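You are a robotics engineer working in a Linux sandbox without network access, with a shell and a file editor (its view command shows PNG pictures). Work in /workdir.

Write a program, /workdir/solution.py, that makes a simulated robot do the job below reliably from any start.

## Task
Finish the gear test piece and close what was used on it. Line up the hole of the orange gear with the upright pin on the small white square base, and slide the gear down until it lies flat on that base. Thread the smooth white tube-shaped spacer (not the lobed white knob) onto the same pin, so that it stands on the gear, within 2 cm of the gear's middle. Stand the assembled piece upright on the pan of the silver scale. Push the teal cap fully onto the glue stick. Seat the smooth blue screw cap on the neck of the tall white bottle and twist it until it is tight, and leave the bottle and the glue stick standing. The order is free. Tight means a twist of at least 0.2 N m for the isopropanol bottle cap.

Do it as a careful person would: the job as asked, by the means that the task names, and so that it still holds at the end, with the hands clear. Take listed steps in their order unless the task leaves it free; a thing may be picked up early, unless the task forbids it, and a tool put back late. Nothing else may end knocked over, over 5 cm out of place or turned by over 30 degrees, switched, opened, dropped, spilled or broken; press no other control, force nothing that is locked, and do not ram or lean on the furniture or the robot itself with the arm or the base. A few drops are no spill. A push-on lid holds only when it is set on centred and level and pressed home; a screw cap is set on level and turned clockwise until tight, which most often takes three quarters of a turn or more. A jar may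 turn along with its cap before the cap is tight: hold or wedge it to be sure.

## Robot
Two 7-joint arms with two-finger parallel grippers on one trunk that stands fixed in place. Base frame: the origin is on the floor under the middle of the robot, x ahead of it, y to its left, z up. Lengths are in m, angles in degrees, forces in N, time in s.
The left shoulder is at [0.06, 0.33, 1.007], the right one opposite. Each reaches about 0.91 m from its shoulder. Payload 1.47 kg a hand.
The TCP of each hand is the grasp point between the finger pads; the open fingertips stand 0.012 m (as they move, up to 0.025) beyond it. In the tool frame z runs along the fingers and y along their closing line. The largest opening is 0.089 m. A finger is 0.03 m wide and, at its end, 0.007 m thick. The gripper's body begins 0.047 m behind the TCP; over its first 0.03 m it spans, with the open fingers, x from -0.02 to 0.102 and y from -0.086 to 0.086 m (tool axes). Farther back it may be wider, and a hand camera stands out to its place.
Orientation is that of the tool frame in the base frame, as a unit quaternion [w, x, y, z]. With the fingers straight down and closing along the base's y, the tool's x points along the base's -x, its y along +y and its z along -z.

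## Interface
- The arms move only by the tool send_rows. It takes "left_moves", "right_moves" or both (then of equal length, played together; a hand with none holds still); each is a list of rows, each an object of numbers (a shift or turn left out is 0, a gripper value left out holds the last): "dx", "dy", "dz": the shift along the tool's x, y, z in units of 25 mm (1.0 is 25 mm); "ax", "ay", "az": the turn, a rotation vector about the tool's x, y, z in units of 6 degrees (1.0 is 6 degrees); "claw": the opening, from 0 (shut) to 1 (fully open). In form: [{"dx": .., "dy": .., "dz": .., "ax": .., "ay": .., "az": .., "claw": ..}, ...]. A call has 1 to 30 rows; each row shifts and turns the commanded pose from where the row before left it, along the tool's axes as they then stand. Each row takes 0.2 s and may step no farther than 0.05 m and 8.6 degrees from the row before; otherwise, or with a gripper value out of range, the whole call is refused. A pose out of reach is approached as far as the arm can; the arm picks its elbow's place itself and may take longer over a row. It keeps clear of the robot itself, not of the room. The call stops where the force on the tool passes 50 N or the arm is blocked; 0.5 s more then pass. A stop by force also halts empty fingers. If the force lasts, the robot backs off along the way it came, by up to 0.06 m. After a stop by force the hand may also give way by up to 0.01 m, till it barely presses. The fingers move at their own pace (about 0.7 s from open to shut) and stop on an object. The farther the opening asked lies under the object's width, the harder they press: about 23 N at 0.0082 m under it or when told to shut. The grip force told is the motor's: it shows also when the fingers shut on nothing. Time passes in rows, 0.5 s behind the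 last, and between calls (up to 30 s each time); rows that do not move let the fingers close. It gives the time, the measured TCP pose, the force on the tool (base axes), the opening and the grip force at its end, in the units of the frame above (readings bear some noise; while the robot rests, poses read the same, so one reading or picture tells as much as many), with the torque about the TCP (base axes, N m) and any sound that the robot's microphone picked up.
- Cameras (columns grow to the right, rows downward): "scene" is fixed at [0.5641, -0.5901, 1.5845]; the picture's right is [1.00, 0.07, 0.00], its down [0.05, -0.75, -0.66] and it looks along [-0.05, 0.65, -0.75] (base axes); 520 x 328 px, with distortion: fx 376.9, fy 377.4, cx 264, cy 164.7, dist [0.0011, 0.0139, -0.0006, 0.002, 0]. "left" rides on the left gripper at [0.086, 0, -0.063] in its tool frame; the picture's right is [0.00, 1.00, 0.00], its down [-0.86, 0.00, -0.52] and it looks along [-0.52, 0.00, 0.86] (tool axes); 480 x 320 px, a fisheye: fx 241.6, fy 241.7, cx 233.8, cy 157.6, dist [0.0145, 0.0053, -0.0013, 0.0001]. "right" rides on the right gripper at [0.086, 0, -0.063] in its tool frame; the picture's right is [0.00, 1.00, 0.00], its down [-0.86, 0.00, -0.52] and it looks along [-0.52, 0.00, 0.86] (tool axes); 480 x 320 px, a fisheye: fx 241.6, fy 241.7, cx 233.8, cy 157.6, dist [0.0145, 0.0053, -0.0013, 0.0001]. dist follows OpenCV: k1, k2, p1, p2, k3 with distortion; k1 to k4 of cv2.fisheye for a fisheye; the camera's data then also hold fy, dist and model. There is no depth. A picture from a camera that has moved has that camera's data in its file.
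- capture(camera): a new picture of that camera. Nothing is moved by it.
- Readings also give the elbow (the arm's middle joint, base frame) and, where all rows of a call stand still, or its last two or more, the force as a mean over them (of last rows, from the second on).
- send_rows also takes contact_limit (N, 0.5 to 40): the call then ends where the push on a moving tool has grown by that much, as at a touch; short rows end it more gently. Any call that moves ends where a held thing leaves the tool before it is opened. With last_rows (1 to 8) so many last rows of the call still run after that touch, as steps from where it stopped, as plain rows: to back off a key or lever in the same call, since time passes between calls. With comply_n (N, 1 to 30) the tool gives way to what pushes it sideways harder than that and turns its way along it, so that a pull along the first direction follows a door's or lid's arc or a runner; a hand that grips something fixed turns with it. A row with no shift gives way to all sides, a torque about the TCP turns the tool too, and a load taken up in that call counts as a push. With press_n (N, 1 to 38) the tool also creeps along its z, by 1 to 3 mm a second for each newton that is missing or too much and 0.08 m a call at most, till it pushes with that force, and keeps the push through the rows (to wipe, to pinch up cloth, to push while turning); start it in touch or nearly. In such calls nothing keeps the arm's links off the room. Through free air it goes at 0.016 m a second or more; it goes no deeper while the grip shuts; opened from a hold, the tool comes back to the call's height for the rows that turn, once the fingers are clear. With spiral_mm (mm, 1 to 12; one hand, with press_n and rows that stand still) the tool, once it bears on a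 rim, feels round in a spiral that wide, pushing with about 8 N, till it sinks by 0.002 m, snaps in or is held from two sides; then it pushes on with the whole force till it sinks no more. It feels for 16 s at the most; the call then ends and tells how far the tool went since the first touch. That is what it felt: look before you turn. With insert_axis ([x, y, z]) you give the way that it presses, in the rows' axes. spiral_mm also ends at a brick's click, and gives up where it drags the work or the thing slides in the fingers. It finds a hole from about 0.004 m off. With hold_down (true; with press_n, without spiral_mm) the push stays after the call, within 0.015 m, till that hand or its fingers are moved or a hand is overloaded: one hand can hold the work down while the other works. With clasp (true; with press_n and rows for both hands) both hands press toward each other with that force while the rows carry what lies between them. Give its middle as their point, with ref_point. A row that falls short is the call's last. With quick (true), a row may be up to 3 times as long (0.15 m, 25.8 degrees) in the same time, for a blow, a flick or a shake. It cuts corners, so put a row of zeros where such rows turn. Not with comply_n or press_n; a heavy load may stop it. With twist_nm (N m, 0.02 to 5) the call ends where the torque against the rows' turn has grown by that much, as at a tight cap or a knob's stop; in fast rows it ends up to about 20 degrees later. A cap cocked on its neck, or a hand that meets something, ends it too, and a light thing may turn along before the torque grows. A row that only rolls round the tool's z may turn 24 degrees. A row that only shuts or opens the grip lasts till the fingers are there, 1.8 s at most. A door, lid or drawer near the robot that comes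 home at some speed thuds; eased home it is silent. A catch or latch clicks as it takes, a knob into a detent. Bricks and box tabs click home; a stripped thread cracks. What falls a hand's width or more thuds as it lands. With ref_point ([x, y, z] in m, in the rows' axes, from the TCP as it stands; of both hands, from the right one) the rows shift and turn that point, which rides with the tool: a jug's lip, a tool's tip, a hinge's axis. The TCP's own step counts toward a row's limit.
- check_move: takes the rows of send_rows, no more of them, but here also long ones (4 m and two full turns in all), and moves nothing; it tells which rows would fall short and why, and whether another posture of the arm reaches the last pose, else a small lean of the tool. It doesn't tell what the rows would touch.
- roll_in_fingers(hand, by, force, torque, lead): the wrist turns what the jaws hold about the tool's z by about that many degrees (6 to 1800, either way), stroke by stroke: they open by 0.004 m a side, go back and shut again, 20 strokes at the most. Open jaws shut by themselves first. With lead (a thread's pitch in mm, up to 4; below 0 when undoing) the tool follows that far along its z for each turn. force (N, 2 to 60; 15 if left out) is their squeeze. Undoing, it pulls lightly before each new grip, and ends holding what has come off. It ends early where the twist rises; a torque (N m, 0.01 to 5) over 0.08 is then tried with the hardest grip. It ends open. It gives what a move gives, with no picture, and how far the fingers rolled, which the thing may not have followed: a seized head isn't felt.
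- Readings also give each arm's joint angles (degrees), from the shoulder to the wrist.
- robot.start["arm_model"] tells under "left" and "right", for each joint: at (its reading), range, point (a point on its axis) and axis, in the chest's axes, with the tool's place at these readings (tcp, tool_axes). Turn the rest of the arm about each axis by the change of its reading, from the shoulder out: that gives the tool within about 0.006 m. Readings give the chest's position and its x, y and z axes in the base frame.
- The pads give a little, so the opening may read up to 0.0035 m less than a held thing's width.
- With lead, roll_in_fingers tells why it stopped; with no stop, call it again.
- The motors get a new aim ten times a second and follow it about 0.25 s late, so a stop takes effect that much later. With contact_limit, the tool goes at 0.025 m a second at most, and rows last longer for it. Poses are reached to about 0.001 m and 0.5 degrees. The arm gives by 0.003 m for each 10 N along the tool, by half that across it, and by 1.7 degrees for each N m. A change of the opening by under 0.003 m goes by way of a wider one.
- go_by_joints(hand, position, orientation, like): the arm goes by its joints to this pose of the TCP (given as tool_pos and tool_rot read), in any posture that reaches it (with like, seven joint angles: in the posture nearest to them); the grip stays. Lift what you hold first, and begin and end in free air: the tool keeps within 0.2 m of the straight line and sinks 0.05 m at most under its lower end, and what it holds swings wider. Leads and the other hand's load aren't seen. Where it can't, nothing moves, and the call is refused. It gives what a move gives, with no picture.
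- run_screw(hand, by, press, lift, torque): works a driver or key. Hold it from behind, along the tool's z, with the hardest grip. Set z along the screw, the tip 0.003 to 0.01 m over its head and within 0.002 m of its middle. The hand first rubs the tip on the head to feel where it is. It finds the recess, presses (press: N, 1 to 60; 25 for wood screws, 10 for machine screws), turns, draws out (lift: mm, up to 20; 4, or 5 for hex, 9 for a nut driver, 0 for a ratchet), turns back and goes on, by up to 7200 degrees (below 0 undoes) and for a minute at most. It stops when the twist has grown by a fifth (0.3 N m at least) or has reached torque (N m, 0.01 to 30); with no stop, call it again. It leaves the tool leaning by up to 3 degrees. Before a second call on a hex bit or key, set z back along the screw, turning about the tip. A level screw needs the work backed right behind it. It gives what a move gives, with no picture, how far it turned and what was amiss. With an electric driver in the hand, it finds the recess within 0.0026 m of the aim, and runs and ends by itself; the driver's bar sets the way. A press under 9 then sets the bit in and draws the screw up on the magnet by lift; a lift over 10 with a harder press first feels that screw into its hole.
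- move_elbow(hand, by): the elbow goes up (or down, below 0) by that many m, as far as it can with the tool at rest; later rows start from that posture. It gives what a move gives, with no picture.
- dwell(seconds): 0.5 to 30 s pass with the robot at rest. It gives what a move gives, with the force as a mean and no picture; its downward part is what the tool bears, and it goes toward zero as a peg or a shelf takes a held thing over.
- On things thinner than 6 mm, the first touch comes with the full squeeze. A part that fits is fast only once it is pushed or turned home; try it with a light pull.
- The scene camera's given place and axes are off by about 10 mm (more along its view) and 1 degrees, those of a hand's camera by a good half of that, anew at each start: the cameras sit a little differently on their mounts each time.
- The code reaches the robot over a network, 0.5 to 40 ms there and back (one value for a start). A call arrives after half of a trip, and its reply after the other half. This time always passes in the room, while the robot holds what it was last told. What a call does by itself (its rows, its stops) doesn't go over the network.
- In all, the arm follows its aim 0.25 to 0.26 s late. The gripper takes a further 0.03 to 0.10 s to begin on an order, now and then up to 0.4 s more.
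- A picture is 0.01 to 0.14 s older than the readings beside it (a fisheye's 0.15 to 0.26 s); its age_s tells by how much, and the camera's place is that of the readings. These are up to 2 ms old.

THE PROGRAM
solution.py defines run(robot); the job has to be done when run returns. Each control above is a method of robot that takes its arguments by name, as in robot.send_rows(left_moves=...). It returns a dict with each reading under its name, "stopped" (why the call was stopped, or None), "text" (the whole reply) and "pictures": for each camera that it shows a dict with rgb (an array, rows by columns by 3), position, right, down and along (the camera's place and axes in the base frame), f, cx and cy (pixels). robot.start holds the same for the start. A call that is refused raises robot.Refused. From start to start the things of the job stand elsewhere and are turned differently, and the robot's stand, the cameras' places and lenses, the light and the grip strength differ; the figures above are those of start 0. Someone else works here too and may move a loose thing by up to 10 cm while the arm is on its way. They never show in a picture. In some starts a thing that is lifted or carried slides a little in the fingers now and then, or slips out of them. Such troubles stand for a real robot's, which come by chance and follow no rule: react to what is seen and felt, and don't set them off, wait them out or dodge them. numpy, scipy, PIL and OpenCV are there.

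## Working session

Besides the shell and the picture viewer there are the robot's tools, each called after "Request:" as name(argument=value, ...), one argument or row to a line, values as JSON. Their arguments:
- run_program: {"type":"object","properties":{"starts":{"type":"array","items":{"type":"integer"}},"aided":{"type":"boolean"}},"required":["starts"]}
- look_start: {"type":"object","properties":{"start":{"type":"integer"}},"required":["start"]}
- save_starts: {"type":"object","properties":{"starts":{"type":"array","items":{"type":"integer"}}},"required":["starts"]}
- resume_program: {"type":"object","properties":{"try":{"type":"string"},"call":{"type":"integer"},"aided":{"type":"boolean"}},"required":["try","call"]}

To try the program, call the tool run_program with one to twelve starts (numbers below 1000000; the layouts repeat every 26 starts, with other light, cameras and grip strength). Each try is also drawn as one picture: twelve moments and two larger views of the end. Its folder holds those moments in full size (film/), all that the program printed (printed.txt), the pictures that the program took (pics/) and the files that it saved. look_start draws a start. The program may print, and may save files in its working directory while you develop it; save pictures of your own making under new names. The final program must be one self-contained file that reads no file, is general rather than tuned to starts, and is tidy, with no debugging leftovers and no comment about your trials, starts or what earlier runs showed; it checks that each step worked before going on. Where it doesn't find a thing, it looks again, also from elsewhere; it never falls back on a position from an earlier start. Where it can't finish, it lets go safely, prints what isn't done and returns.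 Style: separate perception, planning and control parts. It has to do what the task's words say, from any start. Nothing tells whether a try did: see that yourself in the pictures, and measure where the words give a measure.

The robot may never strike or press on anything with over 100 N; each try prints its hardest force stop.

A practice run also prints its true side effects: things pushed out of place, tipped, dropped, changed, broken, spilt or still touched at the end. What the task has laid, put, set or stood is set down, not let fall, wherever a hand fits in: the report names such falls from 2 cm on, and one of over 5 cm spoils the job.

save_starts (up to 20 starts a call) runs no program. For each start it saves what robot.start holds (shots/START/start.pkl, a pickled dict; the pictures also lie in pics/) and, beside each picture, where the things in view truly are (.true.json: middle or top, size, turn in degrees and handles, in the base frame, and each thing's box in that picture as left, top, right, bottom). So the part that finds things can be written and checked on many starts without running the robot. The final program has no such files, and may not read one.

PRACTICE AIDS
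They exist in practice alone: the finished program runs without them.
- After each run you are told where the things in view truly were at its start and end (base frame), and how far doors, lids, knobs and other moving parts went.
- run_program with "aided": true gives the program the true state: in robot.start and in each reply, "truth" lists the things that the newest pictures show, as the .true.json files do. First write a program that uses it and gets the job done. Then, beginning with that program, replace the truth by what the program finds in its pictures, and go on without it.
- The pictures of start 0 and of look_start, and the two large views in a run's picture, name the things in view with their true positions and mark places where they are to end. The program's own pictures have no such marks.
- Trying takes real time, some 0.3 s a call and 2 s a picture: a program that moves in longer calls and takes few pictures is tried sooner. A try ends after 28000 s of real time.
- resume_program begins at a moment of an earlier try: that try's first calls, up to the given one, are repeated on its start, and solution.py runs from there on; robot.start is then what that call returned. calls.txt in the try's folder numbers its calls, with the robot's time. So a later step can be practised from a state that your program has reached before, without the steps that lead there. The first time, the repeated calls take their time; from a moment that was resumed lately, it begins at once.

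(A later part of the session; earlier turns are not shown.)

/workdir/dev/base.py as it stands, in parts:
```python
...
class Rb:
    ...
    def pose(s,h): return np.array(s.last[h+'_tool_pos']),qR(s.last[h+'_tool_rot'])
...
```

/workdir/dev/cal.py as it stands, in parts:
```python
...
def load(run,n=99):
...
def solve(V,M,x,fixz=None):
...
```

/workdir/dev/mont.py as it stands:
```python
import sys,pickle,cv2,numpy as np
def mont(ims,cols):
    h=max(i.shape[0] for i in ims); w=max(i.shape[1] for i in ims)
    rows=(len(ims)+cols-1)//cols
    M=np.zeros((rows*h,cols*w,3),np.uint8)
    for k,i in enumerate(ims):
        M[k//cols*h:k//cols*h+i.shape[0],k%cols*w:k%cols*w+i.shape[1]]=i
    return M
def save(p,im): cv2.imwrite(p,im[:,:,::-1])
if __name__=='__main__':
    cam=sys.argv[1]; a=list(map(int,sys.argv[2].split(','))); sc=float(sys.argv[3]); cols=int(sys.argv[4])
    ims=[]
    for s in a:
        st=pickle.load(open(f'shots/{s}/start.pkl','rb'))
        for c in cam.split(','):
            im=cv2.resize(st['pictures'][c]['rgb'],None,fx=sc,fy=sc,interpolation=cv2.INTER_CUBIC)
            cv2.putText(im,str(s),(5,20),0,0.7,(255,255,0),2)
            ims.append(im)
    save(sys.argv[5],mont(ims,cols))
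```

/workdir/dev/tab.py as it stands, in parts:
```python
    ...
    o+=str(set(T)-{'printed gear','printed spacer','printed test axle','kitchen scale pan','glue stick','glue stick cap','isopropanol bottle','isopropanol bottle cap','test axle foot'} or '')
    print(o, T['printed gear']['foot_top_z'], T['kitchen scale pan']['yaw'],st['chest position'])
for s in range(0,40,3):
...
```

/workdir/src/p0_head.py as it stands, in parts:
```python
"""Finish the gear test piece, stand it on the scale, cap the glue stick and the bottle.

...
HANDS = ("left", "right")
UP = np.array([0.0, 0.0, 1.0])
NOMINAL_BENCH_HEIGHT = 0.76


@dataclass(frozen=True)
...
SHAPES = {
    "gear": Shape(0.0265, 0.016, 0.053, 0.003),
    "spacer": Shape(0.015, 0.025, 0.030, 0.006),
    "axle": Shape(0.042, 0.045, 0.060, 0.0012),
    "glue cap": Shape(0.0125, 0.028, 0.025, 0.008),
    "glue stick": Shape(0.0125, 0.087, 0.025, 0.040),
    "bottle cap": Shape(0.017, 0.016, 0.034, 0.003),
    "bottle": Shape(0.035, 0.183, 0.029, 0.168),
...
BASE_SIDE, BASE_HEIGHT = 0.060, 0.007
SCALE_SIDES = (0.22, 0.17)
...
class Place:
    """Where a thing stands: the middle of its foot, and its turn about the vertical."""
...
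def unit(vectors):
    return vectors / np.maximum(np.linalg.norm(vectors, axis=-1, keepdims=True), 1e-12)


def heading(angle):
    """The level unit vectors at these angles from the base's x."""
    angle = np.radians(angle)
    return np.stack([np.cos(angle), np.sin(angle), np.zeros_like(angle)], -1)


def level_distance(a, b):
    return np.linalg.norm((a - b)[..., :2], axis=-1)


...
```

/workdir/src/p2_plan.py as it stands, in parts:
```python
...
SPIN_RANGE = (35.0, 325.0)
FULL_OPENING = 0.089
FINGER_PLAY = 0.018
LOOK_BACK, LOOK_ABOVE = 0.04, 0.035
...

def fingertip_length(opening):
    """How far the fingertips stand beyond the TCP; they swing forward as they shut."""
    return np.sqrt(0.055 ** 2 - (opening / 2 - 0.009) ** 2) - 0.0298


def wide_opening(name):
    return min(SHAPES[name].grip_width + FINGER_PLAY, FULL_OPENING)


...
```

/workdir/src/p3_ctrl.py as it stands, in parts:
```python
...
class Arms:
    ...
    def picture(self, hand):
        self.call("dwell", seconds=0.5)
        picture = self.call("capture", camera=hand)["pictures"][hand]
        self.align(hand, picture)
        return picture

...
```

View /workdir/view/a.png

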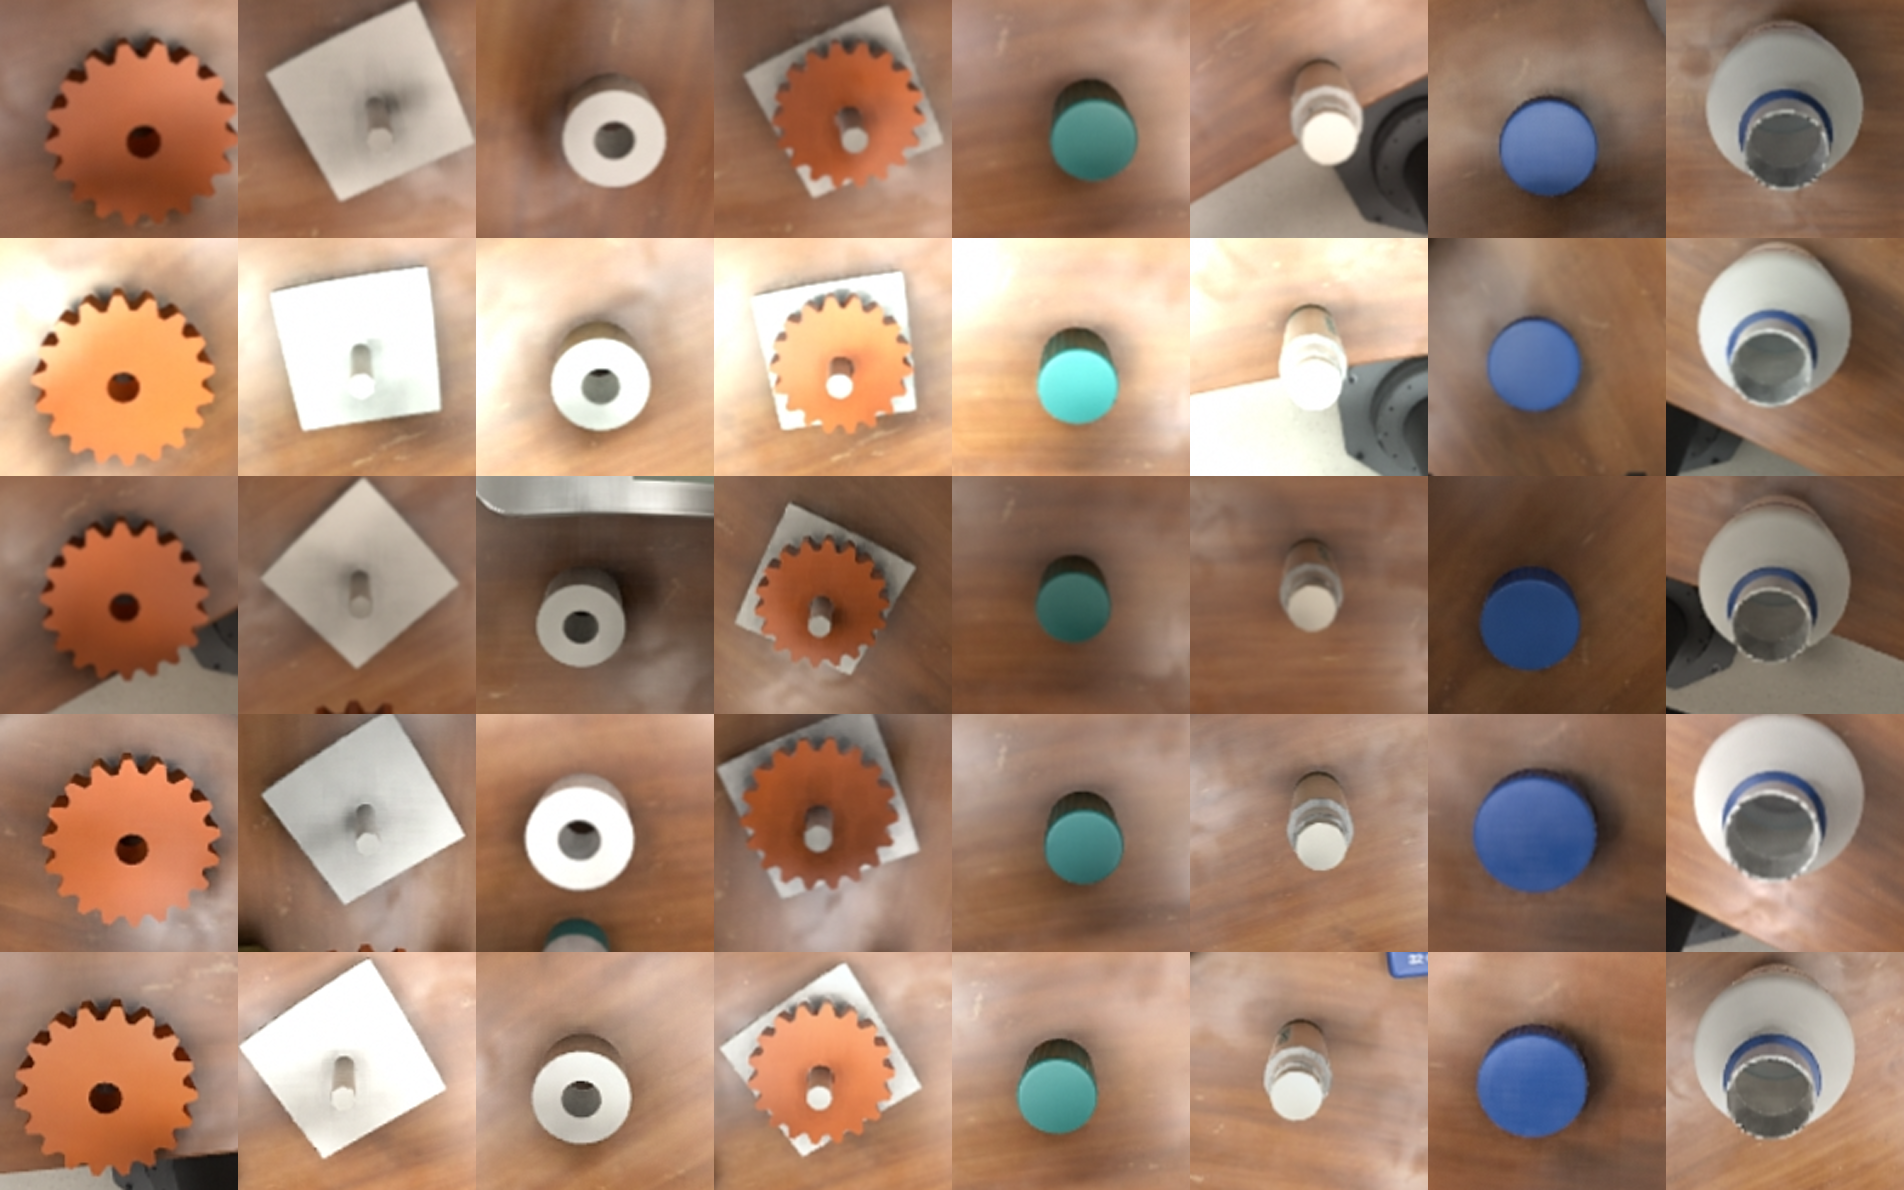

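```bash
cd /workdir/src && python3 - <<'EOF'
s=open('p2_plan.py').read()
i=s.index('def fingertip_length'); j=s.index('def wide_opening')
ft=s[i:j]; s=s[:i]+s[j:]
s=s.replace('FULL_OPENING = 0.089\n','')
open('p2_plan.py','w').write(s)
h=open('p0_head.py').read()
h=h.replace('NOMINAL_BENCH_HEIGHT = 0.76\n','NOMINAL_BENCH_HEIGHT = 0.76\nFULL_OPENING = 0.089\n')+ft
open('p0_head.py','w').write(h)
EOF
cat > p1_see.py <<'EOF'
# --------------------------------------------------------------------------------------
# Perception: camera calibration, a search by colour, and outlines fitted to edges
# --------------------------------------------------------------------------------------

CAMERA_IN_TOOL = np.array([0.0862, 0.0, -0.063])
CAMERA_AXES = Rotation.from_euler("YZ", [-31.14, 90.0], degrees=True).as_matrix()
WORK_AREA = ((0.2, 1.0), (-0.6, 0.75))
MAP_CELL, TEXTURE_CELL = 0.0025, 0.00125


def camera_axes(picture):
    return Rotation.from_matrix(np.array([picture[key] for key in ("right", "down", "along")]).T
                                ).as_matrix()


def tool_frame_of(picture):
    """The TCP and the tool's axes that go with a hand camera's picture."""
    axes = camera_axes(picture) @ CAMERA_AXES.T
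    return np.array(picture["position"]) - axes @ CAMERA_IN_TOOL, axes


def ramp(values, start, end):
    return np.clip((values - start) / (end - start), 0.0, 1.0)


def level_grid(cell, height, area=WORK_AREA):
    x, y = np.meshgrid(*(np.arange(low, high, cell) for low, high in area), indexing="ij")
    return np.stack([x, y, np.full_like(x, height)], -1).astype(np.float32)


def circle(radius, count=36):
    return radius * heading(np.arange(count) * 360.0 / count)


def read(image, pixels, interpolation=cv2.INTER_LINEAR):
    """An image's values at a table of pixel positions; zero outside the image."""
    return cv2.remap(image, pixels.astype(np.float32), None, interpolation)


class View:
    """A hand camera's picture with the camera's corrected pose."""

    def __init__(self, hand, picture, opening):
        self.hand, self.picture = hand, picture
        self.tool_point, self.tool_axes = tool_frame_of(picture)
        self.given_point, self.given_axes = np.array(picture["position"]), camera_axes(picture)
        self.point, self.axes = self.given_point, self.given_axes
        self.colour = cv2.GaussianBlur(picture["rgb"].astype(np.float32), (0, 0), 0.6)
        self.wood = np.zeros(3)
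        self.opening = opening

    def correct(self, mount):
        """Apply the shift and turn by which the camera really sits on its mount."""
        self.point = self.given_point + self.given_axes @ mount[:3]
        self.axes = self.given_axes @ Rotation.from_rotvec(mount[3:]).as_matrix()

    def project(self, points):
        local = (points - self.point) @ self.axes
        aside = np.hypot(local[..., 0], local[..., 1])
        angle = np.minimum(np.arctan2(aside, local[..., 2]), 1.6)
        lens = self.picture
        stretch = angle * np.polyval([*lens["dist"][3::-1], 1.0], angle ** 2) / (aside + 1e-9)
        return local[..., :2] * stretch[..., None] * [lens["f"], lens["fy"]] + [lens["cx"], lens["cy"]]

    def without(self, mask, solids):
        """The mask with the pictures of these convex solids cut out."""
        mask = mask.copy()
        for corners in solids:
            hull = cv2.convexHull(np.round(self.project(corners)).astype(np.int32))
            cv2.fillConvexPoly(mask, hull, 0)
            cv2.polylines(mask, [hull], True, 0, 4)
        return mask

    @cached_property
    def open_pixels(self):
        """1 where the picture shows the room, 0 at its border and on the hand itself."""
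        rows, columns = np.indices(self.colour.shape[:2])
        lens, jaw = self.picture, self.opening / 2
        mask = np.hypot(columns - lens["cx"], rows - lens["cy"]) < 255
        mask &= (rows > 3) & (rows < 0.92 * len(rows)) & (columns > 3) & (columns < columns.max() - 3)
        boxes = [((-0.016, 0.016), (jaw, jaw + 0.013), (-0.03, fingertip_length(self.opening))),
                 ((-0.018, 0.018), (jaw, jaw + 0.045), (-0.06, -0.035))]
        solids = [self.tool_point + np.array(list(product(*box))) * [1, side, 1] @ self.tool_axes.T
                  for box in boxes for side in (1, -1)]
        return self.without(mask.astype(np.uint8), solids)

    @cached_property
    def tones(self):
        """Blueness, greenness and brightness, on a log scale that takes out the shading."""
        red, green, blue = np.moveaxis(np.log(self.colour + 4.0), -1, 0)
        return np.stack([blue - red, green - (red + blue) / 2, (red + green + blue) / 3], -1)

    @cached_property
    def classes(self):
        """How well each pixel fits each colour, judged against the bench's wood."""
        blue, green, bright = np.moveaxis(self.tones - self.wood, -1, 0)
        grey = ramp(blue, 0.35, 0.6) * ramp(blue, 1.2, 1.0) * ramp(np.abs(green), 0.2, 0.1)
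        classes = {
            "wood": ramp(blue, -0.4, -0.28) * ramp(blue, 0.5, 0.35) * ramp(np.abs(green), 0.14, 0.08),
            "orange": ramp(blue, -0.1, -0.35) * ramp(bright, -0.5, -0.2),
            "grey": grey * ramp(bright, -0.9, -0.5),
            "white": grey * ramp(bright, -0.1, 0.3),
            "blue": ramp(blue, 1.0, 1.4) * ramp(green, 0.2, 0.1),
            "teal": ramp(blue, 0.7, 1.1) * ramp(green, 0.14, 0.25)}
        return {name: image.astype(np.float32) for name, image in classes.items()}

    def steepness(self, points):
        """The cosine of the angle from the vertical under which the points are seen."""
        return unit(self.point - points)[..., 2]


def bench_texture(view, grid):
    """The view laid flat on the bench and evened out, and where it can be trusted."""
    pixels = view.project(grid)
    flat = read(np.ascontiguousarray(view.tones[..., 2]), pixels, cv2.INTER_CUBIC)
    fine = cv2.GaussianBlur(flat, (0, 0), 1.2) - cv2.GaussianBlur(flat, (0, 0), 6)
    fine /= np.sqrt(cv2.GaussianBlur(fine * fine, (0, 0), 10)) + 0.004
    usable = read(view.open_pixels, pixels, cv2.INTER_NEAREST) * (view.steepness(grid) > 0.62)
    return np.clip(128 + 45 * fine, 0, 255).astype(np.uint8), cv2.erode(usable, np.ones((25, 25)))


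def matched_rays(views, height, levels):
    """Pairs of rays, in camera axes, that show the same patch in two views of one camera."""
    grid = level_grid(TEXTURE_CELL, height)
    textures = [bench_texture(view, grid) for view in views]
    corners = [cv2.goodFeaturesToTrack(image, 500, 0.03, 12, mask=usable, blockSize=15)
               for image, usable in textures]
    matches = []
    for a, b in combinations(range(len(views)), 2):
        if views[a].hand != views[b].hand or corners[a] is None:
            continue
        here = corners[a][read(textures[b][1], corners[a], cv2.INTER_NEAREST)[:, 0] > 0]
        if len(here) < 5:
            continue
        there, found, misfit = cv2.calcOpticalFlowPyrLK(
            textures[a][0], textures[b][0], here, None, winSize=(23, 23), maxLevel=levels)
        good = (found[:, 0] > 0) & (misfit[:, 0] < 20)
        spots = [grid[0, 0] + TEXTURE_CELL * cells[good, 0, ::-1] @ np.eye(2, 3) for cells in (here, there)]
        matches.append([(view, unit(spot - view.point) @ view.axes)
                        for view, spot in zip((views[a], views[b]), spots)])
    return matches


def calibrate(views):
    """Find each camera's mount and the bench's height, so that all views agree on the bench.

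    A patch above the bench is displaced only along its parallax, so the two directions are
    judged apart and such a patch still counts across it.
    """
    def apply(values):
        mounts = dict(zip(HANDS, values[1:].reshape(2, 6)))
        for view in views:
            view.correct(mounts[view.hand])
        return mounts

    def misfits(values, matches, tolerance):
        apply(values)
        gaps = []
        for pair in matches:
            slopes = [(rays := local @ view.axes.T) / rays[:, 2:] for view, local in pair]
            hits = [view.point + slope * (values[0] - view.point[2])
                    for (view, _), slope in zip(pair, slopes)]
            gap, parallax = hits[0] - hits[1], unit(slopes[0] - slopes[1])
            gaps += [np.sum(gap * parallax, -1), np.cross(gap, parallax)[:, 2]]
        gaps = np.concatenate(gaps) / tolerance
        return np.concatenate([np.sign(gaps) * np.sqrt(np.log1p(gaps ** 2)),
                               values[1:] / np.tile(np.repeat([0.005, 0.01], 3), 2)])

    values = np.concatenate([[NOMINAL_BENCH_HEIGHT], np.zeros(12)])
    for levels, tolerances in ((2, (0.004, 0.001)), (1, (0.001, 0.0003))):
        matches = matched_rays(views, values[0], levels)
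        for tolerance in tolerances:
            values = least_squares(misfits, values, args=(matches, tolerance), x_scale=0.001,
                                   max_nfev=15).x
        apply(values)
    return values[0], apply(values)


def colour_map(views, colour, grid):
    """How much each cell of a level grid looks like the colour, over all views that show it."""
    total, weight = 0.0, 1e-3
    for view in views:
        pixels = view.project(grid)
        shown = read(view.open_pixels, pixels, cv2.INTER_NEAREST) * view.steepness(grid) ** 4
        total, weight = total + shown * read(view.classes[colour], pixels), weight + shown
    return (total / weight).astype(np.float32)


class Bench:
    """The bench top: its height, its outline and where clutter lies on it."""

    def __init__(self, height, views, places):
        self.height = height
        self.grid = level_grid(MAP_CELL, height)
        wood = (cv2.blur(colour_map(views, "wood", self.grid), (3, 3)) > 0.4).astype(np.uint8)
        patches, count = ndimage.label(cv2.morphologyEx(wood, cv2.MORPH_OPEN, np.ones((7, 7))))
        largest = patches == 1 + np.argmax(np.bincount(patches.ravel())[1:])
        top = cv2.fillConvexPoly(np.zeros_like(wood), cv2.convexHull(cv2.findNonZero(largest.astype(np.uint8))), 1)
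        clutter = cv2.erode(top, np.ones((9, 9))) > wood
        for name, place in places.items():
            if name != "scale":
                margin = 0.006 + 0.3 * SHAPES[name].height
                clutter &= level_distance(self.grid, place.foot) > SHAPES[name].radius + margin
        clutter = cv2.morphologyEx(clutter.astype(np.uint8), cv2.MORPH_OPEN, np.ones((4, 4)))
        self.from_edge = ndimage.distance_transform_edt(top) * MAP_CELL
        self.from_clutter = ndimage.distance_transform_edt(clutter == 0) * MAP_CELL

    def cell(self, points):
        cells = np.round((points - self.grid[0, 0])[..., :2] / MAP_CELL).astype(int)
        return tuple(np.moveaxis(np.clip(cells, 0, np.array(self.from_edge.shape) - 1), -1, 0))

    def clutter_distance(self, points):
        return self.from_clutter[self.cell(points)]

    def is_under(self, point):
        return self.from_edge[self.cell(point)] > 0.01

    def spots(self, margin):
        """Points of the top that lie at least this far from its edge."""
        return self.grid[::4, ::4][self.from_edge[::4, ::4] > margin].astype(float)


@dataclass(frozen=True)
class Edge:
    """A closed anticlockwise outline; the mix of red, green and blue is higher inside it."""
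    points: np.ndarray
    mix: tuple
    near_side_only: bool = False


@dataclass(frozen=True)
class Look:
    """A thing's looks: rings (colour, height, inner radius, outer radius, weight) and edges."""
    rings: tuple
    edges: tuple
    period: float = 0.0


def rim(radius, height, mix, near_side_only=False, count=40):
    return Edge(circle(radius, count) + UP * height, mix, near_side_only)


def rounded_rectangle(sides, corner, height, mix):
    half = np.array([*sides, 0.0]) / 2
    turns = [[1, 1, 0], [-1, 1, 0], [-1, -1, 0], [1, -1, 0], [1, 1, 0]] * half
    lines = []
    for start, end in zip(turns, turns[1:]):
        cut = corner * unit(end - start)
        lines.append(np.linspace(start + cut, end - cut, 20))
    return Edge(np.concatenate(lines) + UP * height, mix)


def teeth(root, tip, count, height, mix):
    angles = np.arange(8 * count) * 360.0 / (8 * count)
    radii = np.interp(np.cos(np.radians(count * angles)), (-0.7, 0.85), (root, tip))
    return Edge(radii[:, None] * heading(angles) + UP * height, mix)


LIGHT, DARK = (0.1, 0.3, 0.6), (-0.4, -0.3, -0.3)
ORANGE, BLUE, TEAL = (1.0, 0.0, -0.8), (-0.8, 0.0, 0.8), (-0.9, 0.9, 0.0)
LOOKS = {
    "gear": Look((("orange", 0.016, 0.007, 0.021, 1.0), ("orange", 0.016, 0.031, 0.038, -1.0)),
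                 (teeth(0.0222, 0.0265, 20, 0.016, ORANGE), rim(0.005, 0.016, DARK)), 18.0),
    "spacer": Look((("white", 0.025, 0.007, 0.014, 1.0), ("white", 0.025, 0.019, 0.025, -0.7),
                    ("white", 0.025, 0.0, 0.003, -0.4)),
                   (rim(0.015, 0.025, LIGHT), rim(0.0056, 0.025, DARK))),
    "axle": Look((("white", 0.007, 0.0, 0.030, 1.0), ("white", 0.007, 0.044, 0.052, -1.0)),
                 (rounded_rectangle((BASE_SIDE, BASE_SIDE), 0.003, BASE_HEIGHT, LIGHT),), 90.0),
    "glue cap": Look((("teal", 0.028, 0.0, 0.011, 1.0), ("teal", 0.028, 0.018, 0.024, -1.0)),
                     (rim(0.0124, 0.028, TEAL), rim(0.0124, 0.0, TEAL, True))),
    "glue stick": Look((("white", 0.087, 0.0, 0.008, 1.0), ("white", 0.087, 0.018, 0.026, -0.7)),
                       (rim(0.0085, 0.087, LIGHT), rim(0.0124, 0.0, DARK, True, 20))),
    "bottle cap": Look((("blue", 0.016, 0.0, 0.015, 1.0), ("blue", 0.016, 0.021, 0.028, -1.0)),
                       (rim(0.0168, 0.016, BLUE), rim(0.0168, 0.0, BLUE, True))),
    "bottle": Look((("grey", 0.145, 0.0, 0.030, 0.7), ("grey", 0.145, 0.045, 0.055, -0.4),
                    ("blue", 0.166, 0.014, 0.019, 1.5)),
                   (rim(0.0128, 0.183, DARK), rim(0.017, 0.165, BLUE, True, 60))),
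    "scale": Look((("grey", 0.018, 0.0, 0.085, 1.0), ("wood", 0.018, 0.13, 0.15, 0.7)),
                  (rounded_rectangle(SCALE_SIDES, 0.025, 0.018, (-0.8, 0.0, 1.0)),), 180.0),
}


def colour_candidates(name, views, floor, area, count):
    """The best (score, foot) pairs for a thing that stands at this height within the area."""
    border = max(ring[3] for ring in LOOKS[name].rings)
    area = [(low - border, high + border) for low, high in area]
    maps, score = {}, 0.0
    for colour, height, inner, outer, weight in LOOKS[name].rings:
        if (colour, height) not in maps:
            maps[colour, height] = colour_map(views, colour, level_grid(MAP_CELL, floor + height, area))
        reach = int(outer / MAP_CELL) + 1
        radii = MAP_CELL * np.hypot(*np.mgrid[-reach:reach + 1, -reach:reach + 1])
        kernel = ((radii >= inner) & (radii <= outer)).astype(np.float32)
        score = score + weight * cv2.filter2D(maps[colour, height], -1, kernel / kernel.sum())
    inside = (slice(int(border / MAP_CELL), -int(border / MAP_CELL)),) * 2
    score, feet = score[inside], level_grid(MAP_CELL, floor, area)[inside].astype(float)
    peaks = score == ndimage.maximum_filter(score, 9)
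    return [(score[peaks][k], feet[peaks][k]) for k in np.argsort(-score[peaks])[:count]]


def yaw_turn(yaw):
    return Rotation.from_euler("z", yaw, degrees=True).as_matrix()


class OutlineFit:
    """Fits a thing's edges to views, first by a grid search and then to a fraction of a pixel."""

    def __init__(self, name, views, masks):
        edges, self.period = LOOKS[name].edges, LOOKS[name].period
        self.views, self.masks = views, masks
        self.points = np.concatenate([edge.points for edge in edges])
        self.tangents = np.concatenate([outline_tangents(edge.points) for edge in edges])
        self.mixes = np.concatenate([[edge.mix] * len(edge.points) for edge in edges])
        self.near_only = np.concatenate([[edge.near_side_only] * len(edge.points) for edge in edges])

    def samples(self, view, mask, foot, yaw):
        """The edge points that the view shows: places, outward picture normals, colour mixes."""
        turn = yaw_turn(yaw)
        points, tangents = foot + self.points @ turn.T, self.tangents @ turn.T
        pixels = view.project(points)
        along = unit(view.project(points + 1e-4 * tangents) - pixels)
        facing = np.sum(np.cross(tangents, UP) * (view.point - points), -1) > 0.004
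        shown = (read(mask, pixels[None], cv2.INTER_NEAREST)[0] > 0) & (facing | ~self.near_only)
        shown &= view.steepness(points) > 0.5
        return points[shown], along[shown, ::-1] * [-1, 1], self.mixes[shown]

    @staticmethod
    def contrast(view, pixels, normals, mixes, span):
        """The fall of the colour mix across the edge, as a share of the brightness there."""
        inner, outer = (read(view.colour, pixels + side * span * normals) for side in (-1, 1))
        fall = np.sum((inner - outer) * mixes, -1)
        return fall, 30.0 + np.mean(inner + outer, -1) / 2

    def coarse(self, foot, yaws, shifts):
        best = (-np.inf, foot, yaws[0])
        for yaw in yaws:
            total, count = np.zeros(len(shifts)), 1
            for view, mask in zip(self.views, self.masks):
                points, normals, mixes = self.samples(view, mask, foot, yaw)
                if len(points):
                    fall, level = self.contrast(view, view.project(points + shifts[:, None]),
                                                normals, mixes, 1.3)
                    total, count = total + np.tanh(6 * fall / level).sum(1), count + len(points)
            if total.max() / count > best[0]:
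                best = (total.max() / count, foot + shifts[total.argmax()], yaw)
        return best[1:]

    def edge_offsets(self, view, pixels, normals, mixes):
        """How far outward, in pixels, each point's edge lies, and how clear it is (0 to 1)."""
        steps = np.arange(-2.5, 2.51, 0.25)
        fall, level = self.contrast(view, pixels + steps[:, None, None] * normals, normals, mixes, 0.8)
        peak = fall.argmax(0)
        top = np.maximum(fall - 0.7 * fall.max(0), 0.0) * (np.abs(steps[:, None] - steps[peak]) < 1.3)
        clear = ramp(fall.max(0) / level.mean(0), 0.025, 0.09) * (peak > 0) * (peak < len(steps) - 1)
        return steps @ top / (top.sum(0) + 1e-9), clear

    def fine(self, foot, yaw, free_height):
        """Returns the foot, the yaw and the share of the outline that was found."""
        stiffness = np.diag([1e-3, 1e-3, 1e-3 if free_height else 1e6, 1e-3 if self.period else 1e6, 4.0])
        swell, quality = 0.0, 0.0
        for tolerance in (1.5, 1.0, 0.7, 0.5, 0.5):
            rows, offsets, clears = [], [], []
            for view, mask in zip(self.views, self.masks):
                points, normals, mixes = self.samples(view, mask, foot, yaw)
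                if not len(points):
                    continue
                pixels = view.project(points)
                nudges = [*(0.001 * np.eye(3)), np.radians(1.0) * np.cross(UP, points - foot)]
                slopes = [np.sum((view.project(points + nudge) - pixels) * normals, -1) for nudge in nudges]
                offset, clear = self.edge_offsets(view, pixels, normals, mixes)
                rows.append(np.column_stack([*slopes, np.full(len(points), float(not free_height))]))
                offsets.append(offset)
                clears.append(clear)
            if sum(map(len, rows)) < 0.3 * len(self.points):
                return foot, yaw, 0.0
            rows, offsets, clears = map(np.concatenate, (rows, offsets, clears))
            weights = clears / (1 + ((offsets - swell) / tolerance) ** 2)
            step = np.linalg.solve((rows.T * weights) @ rows + stiffness, (rows.T * weights) @ offsets)
            foot, yaw, swell = foot + 0.001 * step[:3], yaw + step[3], step[4]
            quality = np.mean(clears * (np.abs(offsets - rows @ step) < 1.0))
        return foot, yaw, quality


def outline_tangents(points):
    """Unit tangents of a closed outline, each from the nearer neighbours only."""
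    ahead = np.roll(points, -1, 0) - points
    links = unit(ahead) * (np.linalg.norm(ahead, axis=-1, keepdims=True)
                           < 1.3 * np.median(np.linalg.norm(ahead, axis=-1)) + 0.001)
    return unit(links + np.roll(links, 1, 0))


def shift_grid(reach, step, *directions):
    ticks = np.arange(-reach, reach + step / 2, step)
    return np.array(list(product(ticks, repeat=len(directions)))) @ np.array(directions)


def solid(name, foot):
    """Points whose hull is the thing, taken as an upright cylinder."""
    ring = foot + circle(SHAPES[name].radius, 16)
    return np.vstack([ring, ring + UP * SHAPES[name].height])


class Eyes:
    """Turns pictures into the places of things."""

    def __init__(self):
        self.mounts = {hand: np.zeros(6) for hand in HANDS}
        self.woods = {hand: np.zeros(3) for hand in HANDS}
        self.height = NOMINAL_BENCH_HEIGHT

    def view(self, hand, picture, opening):
        view = View(hand, picture, opening)
        view.correct(self.mounts[hand])
        view.wood = self.woods[hand]
        return view

    def calibrate(self, views):
        """Learn the mounts, the bench's height and the wood's colour from views all over it."""
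        self.height, self.mounts = calibrate(views)
        for hand in HANDS:
            own = [view for view in views if view.hand == hand]
            tones = np.concatenate([view.tones[view.open_pixels > 0] for view in own])
            self.woods[hand] = np.median(tones[(tones[:, 0] < -0.45) & (tones[:, 2] > 3.5)], axis=0)
            for view in own:
                view.wood = self.woods[hand]

    def measure(self, name, guess, views, reach, covers=(), any_yaw=False):
        """The place, within reach of the guess, that best fits the edges, and the fit's quality."""
        fit = OutlineFit(name, views, [view.without(view.open_pixels, covers) for view in views])
        yaws = [guess.yaw]
        if fit.period:
            step = np.degrees(0.0016 / SHAPES[name].radius) + 0.5
            half = fit.period / 2 if any_yaw or fit.period < 30 else 2 * step
            yaws = guess.yaw + np.arange(-half, half, step)
        shifts = shift_grid(reach, max(0.001, reach / 10), *np.eye(3)[:2])
        foot, yaw, quality = fit.fine(*fit.coarse(guess.foot, yaws, shifts), free_height=False)
        return Place(foot, yaw), quality

    def candidates(self, name, views, floor, area=WORK_AREA, count=5):
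        """(rating, place) for the likeliest places of the thing, the best first."""
        rated = []
        for score, foot in colour_candidates(name, views, floor, area, count):
            if score > 0.15:
                reach = 0.015 if name == "scale" else 0.005
                place, quality = self.measure(name, Place(foot), views, reach, any_yaw=True)
                rated.append((min(score, 1.0), quality, place))
        return sorted(rated, key=lambda item: -item[0] * item[1])


EOF
cat > ../dev/off.py <<'EOF'
import sys,pickle,glob,time,os
sys.path.insert(0,'/workdir/dev')
import numpy as np
np.set_printoptions(precision=2,suppress=True,linewidth=220)
for f in('p0_head','p1_see','p2_plan'): exec(open(f'/workdir/src/{f}.py').read())
from mont import mont,save
TN={'printed gear':'gear','printed spacer':'spacer','printed test axle':'axle','glue stick':'glue stick','glue stick cap':'glue cap','isopropanol bottle':'bottle','isopropanol bottle cap':'bottle cap','kitchen scale pan':'scale'}
def upd(T,r):
    for x in r.get('truth') or []:
        if x['name'] in TN and not(x['name']=='printed gear' and x['size'][0]<.05 or x['name']=='printed gear' and x['centre'][0]>.84):
            T[TN[x['name']]]=Place(np.array(x['top'])-[.018,0,.018],0.) if 'top' in x else Place(np.r_[x['centre'][:2],x['foot_top_z'][0]],x['yaw'])
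def loadrun(run):
    s,log=pickle.load(open(f'/workdir/runs/{run}/log.pkl','rb'))
    T={}; upd(T,s); shots=[(0,h,s['pictures'][h],.089,['survey'],dict(T),s) for h in HANDS]; last=s
    for i,(n,k,r,st) in enumerate(log):
        upd(T,r)
        if 'left_width' in r: last=r
        if n=='capture' and k['camera']!='scene': h=k['camera']; shots.append((i+1,h,r['pictures'][h],last[h+'_width'],st,dict(T),last))
    return shots
def eyes_for(run,shots,fresh=False):
    e=Eyes(); V=[e.view(*x[1:4]) for x in shots[:16]]; f=f'/workdir/runs/{run}/cal.pkl'
    if os.path.exists(f) and not fresh:
        e.height,e.mounts,e.woods=pickle.load(open(f,'rb')); V=[e.view(*x[1:4]) for x in shots[:16]]
    else: e.calibrate(V); pickle.dump((e.height,e.mounts,e.woods),open(f,'wb'))
    return e,V
RUNS=[os.path.basename(r) for r in sorted(glob.glob('/workdir/runs/01[23]_*'))]
EOF
cat > ../dev/t1.py <<'EOF'
from off import *
from multiprocessing import Pool
def one(run):
    cv2.setNumThreads(1)
    shots=loadrun(run); t=time.time(); e,V=eyes_for(run,shots,'fresh' in sys.argv); T=shots[15][5]
    out=f"{run} z {e.height:.4f} L {e.mounts['left'][:3]*1e3} R {e.mounts['right'][:3]*1e3} {time.time()-t:.0f}s\n"
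    for n in LOOKS:
        c=e.candidates(n,V,e.height)
        if not c: out+=f' [{n} NONE]'; continue
        d=(c[0][2].foot-T[n].foot)[:2]*1e3
        out+=f" [{n[:2]}{n[-1]} {c[0][0]:.2f}/{c[0][1]:.2f} {d[0]:.1f},{d[1]:.1f}"+(f" ({c[1][0]:.2f}/{c[1][1]:.2f})]" if len(c)>1 else ']')
    return out+f' {time.time()-t:.0f}s'
if __name__=='__main__':
    with Pool(2) as p:
        for o in p.imap(one,RUNS[:int(sys.argv[1])]): print(o,flush=True)
EOF
cd ../dev && OMP_NUM_THREADS=1 OPENBLAS_NUM_THREADS=1 python3 t1.py 12 fresh
```

```text
012_start0 z 0.7601 L [-5.98 -2.42 11.97] R [-0.05 -1.95 -0.71] 9s
 [ger 0.67/0.53 0.3,-1.1 (0.59/0.26)] [spr 0.86/1.00 0.7,-1.0 (0.46/0.36)] [axe 0.99/0.98 0.4,-0.4 (0.70/0.67)] [glp 0.76/0.86 0.7,-1.2 (0.24/0.41)] [glk 0.77/0.94 0.6,-1.0 (0.68/0.69)] [bop 0.95/0.81 0.2,-0.6 (0.75/0.78)] [boe 1.00/0.00 270.5,205.0 (1.00/0.00)] [sce 1.00/0.96 -1.5,-0.4 (1.00/0.25)] 42s
012_start5 z 0.7599 L [ 1.7   6.29 -6.89] R [-0.25  3.24 -1.05] 9s
 [ger 0.73/0.47 -0.3,2.4 (0.63/0.17)] [spr 0.78/0.97 -0.2,2.0 (0.48/0.46)] [axe 0.89/0.96 -0.4,2.3 (0.63/0.45)] [glp 0.61/0.83 -0.1,2.1 (0.28/0.36)] [glk 0.83/0.92 -0.3,2.2 (0.73/0.39)] [bop 0.85/0.74 -0.3,1.2 (0.87/0.64)] [boe 1.00/0.00 416.0,174.0 (1.00/0.00)] [sce 1.00/0.86 -1.2,1.3 (1.00/0.31)] 44s
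013_start1 z 0.7595 L [4.36 3.04 1.23] R [ -5.37   5.04 -10.52] 11s
 [ger 0.58/0.48 0.8,0.1 (0.66/0.19)] [spr 0.81/0.93 0.7,0.6 (0.48/0.46)] [axe 0.96/0.95 0.8,0.4 (0.75/0.51)] [glp 0.75/0.82 0.6,-0.5 (0.32/0.37)] [glk 0.85/0.95 0.4,-0.5 (0.75/0.38)] [bop 0.90/0.83 0.7,0.4 (0.81/0.66)] [boe 1.00/0.00 381.0,-140.5 (1.00/0.00)] [sce 1.00/0.99 -0.3,0.5 (1.00/0.20)] 45s
013_start2 z 0.7604 L [0.09 1.3  1.74] R [ 2.25 -1.15  2.07] 7s
 [ger 0.56/0.21 300.2,-153.1 (0.35/0.33)] [spr 0.89/1.00 -0.3,-0.7 (0.33/0.56)] [axe 0.92/0.90 -0.3,-0.6 (0.69/0.56)] [glp 0.75/0.91 -0.2,-1.0 (0.23/0.39)] [glk 0.89/0.96 -0.9,-1.3 (0.71/0.58)] [bop 0.87/0.63 0.4,-0.6 (0.77/0.56)] [boe 1.00/0.00 311.5,14.5 (1.00/0.00)] [sce 1.00/0.93 -0.6,-0.5 (1.00/0.25)] 41s
013_start21 z 0.7606 L [ 2.16  3.56 -0.33] R [ 0.83 -2.08 -1.47] 7s
 [ger 0.69/0.24 284.8,-111.1 (0.27/0.22)] [spr 0.80/1.00 -0.4,-1.3 (0.46/0.41)] [axe 0.95/0.99 0.0,-1.4 (0.65/0.76)] [glp 0.63/0.87 -0.0,-1.4 (0.28/0.39)] [glk 0.85/0.96 -0.2,-1.0 (0.73/0.31)] [bop 0.95/0.75 0.3,-0.7 (0.74/0.64)] [boe 1.00/0.00 273.5,256.5 (1.00/0.00)] [sce 1.00/0.98 -1.4,-0.2 (1.00/0.25)] 41s
013_start24 z 0.7604 L [-2.35  1.81  2.21] R [ 4.79  1.77 16.16] 7s
 [ger 0.52/0.55 0.5,-0.9 (0.39/0.32)] [spr 0.88/0.89 -0.1,-0.9 (0.51/0.39)] [axe 0.91/0.94 0.0,-0.8 (0.52/0.66)] [glp 0.81/0.94 -0.0,-1.2 (0.24/0.39)] [glk 0.85/0.89 -0.3,-1.0 (0.69/0.36)] [bop 0.88/0.70 0.5,-0.5 (0.75/0.61)] [boe 1.00/0.00 382.5,-86.0 (1.00/0.00)] [sce 1.00/0.97 -0.9,-0.4 (1.00/0.24)] 39s
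013_start3 z 0.7598 L [ 3.17 -2.2   5.58] R [4.07 1.14 7.82] 7s
 [ger 0.61/0.22 345.5,65.4 (0.39/0.32)] [spr 0.87/1.00 0.1,1.3 (0.45/0.42)] [axe 0.95/0.99 0.3,1.3 (0.71/0.43)] [glp 0.65/0.89 0.3,1.1 (0.24/0.40)] [glk 0.87/0.96 0.3,1.0 (0.91/0.50)] [bop 0.93/0.85 -0.2,1.2 (0.72/0.78)] [boe 0.99/0.08 78.7,-323.3 (1.00/0.00)] [sce 1.00/0.95 -1.2,1.2 (1.00/0.27)] 45s
013_start4 z 0.7601 L [  2.01  -1.42 -11.83] R [ 0.64 -1.65  1.23] 7s
 [ger 0.77/0.55 -1.3,-0.1 (0.56/0.23)] [spr 0.89/1.00 -0.8,0.1 (0.51/0.44)] [axe 0.98/0.99 -1.1,0.5 (0.68/0.76)] [glp 0.76/0.91 -1.0,0.2 (0.23/0.39)] [glk 0.75/0.94 -1.0,0.4 (0.67/0.76)] [bop 0.94/0.78 -0.5,-0.4 (0.81/0.69)] [boe 1.00/0.00 241.0,510.5 (1.00/0.00)] [sce 1.00/0.91 -1.9,-0.3 (1.00/0.15)] 46s
013_start6 z 0.7602 L [ 5.26  0.64 -4.69] R [-0.38  2.84 -1.52] 10s
 [ger 0.59/0.51 -0.5,-0.6 (0.39/0.23)] [spr 0.90/0.98 -0.4,-0.5 (0.54/0.44)] [axe 0.95/0.95 -0.8,-0.4 (0.57/0.50)] [glp 0.66/0.86 -0.9,0.0] [glk 0.89/0.87 -1.2,0.0 (0.72/0.79)] [bop 0.83/0.79 -0.5,-0.7 (0.85/0.60)] [boe 1.00/0.00 315.0,-148.5 (1.00/0.00)] [sce 1.00/0.90 -1.4,-0.8 (1.00/0.25)] 44s
013_start7 z 0.7599 L [-1.04 -3.38  2.62] R [ 5.72  1.68 -4.64] 8s
 [ger 0.61/0.22 273.6,-138.9 (0.39/0.33)] [spr 0.79/0.85 1.1,-0.7 (0.37/0.46)] [axe 0.87/0.89 1.0,-0.6 (0.59/0.58)] [glp 0.35/0.79 1.2,-1.0 (0.24/0.42)] [glk 0.66/0.64 1.1,-0.7 (0.76/0.42)] [bop 0.70/0.71 395.9,459.9 (0.77/0.54)] [boe 1.00/0.00 381.0,31.5 (1.00/0.00)] [sce 1.00/0.98 -0.8,-0.2 (1.00/0.18)] 35s
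013_start8 z 0.7600 L [ 0.14  4.95 -3.66] R [ 4.34 -2.5  -7.64] 7s
 [ger 0.60/0.53 -0.4,-0.2 (0.40/0.27)] [spr 0.84/0.99 -0.5,-0.4 (0.52/0.41)] [axe 0.99/0.99 -1.0,-0.2 (0.73/0.45)] [glp 0.80/0.90 -1.0,-0.4 (0.22/0.37)] [glk 0.90/0.95 -1.5,-0.4 (0.73/0.38)] [bop 0.92/0.78 -0.5,-0.6 (0.81/0.71)] [boe 1.00/0.00 430.5,108.0 (1.00/0.00)] [sce 1.00/0.89 -1.8,-0.4 (1.00/0.25)] 37s
013_start9 z 0.7600 L [4.26 4.22 1.43] R [ 2.97  3.15 13.78] 9s
 [ger 0.53/0.52 0.5,0.3 (0.31/0.39)] [spr 0.88/1.00 0.3,0.1 (0.48/0.41)] [axe 0.99/0.98 0.5,0.2 (0.71/0.48)] [glp 0.71/0.93 0.8,0.5 (0.27/0.39)] [glk 0.70/0.56 594.4,-664.6 (0.75/0.42)] [bop 0.84/0.80 0.3,-0.0 (0.81/0.67)] [boe 1.00/0.00 371.5,759.5 (1.00/0.00)] [sce 1.00/1.00 -0.4,0.2 (1.00/0.24)] 44s
```

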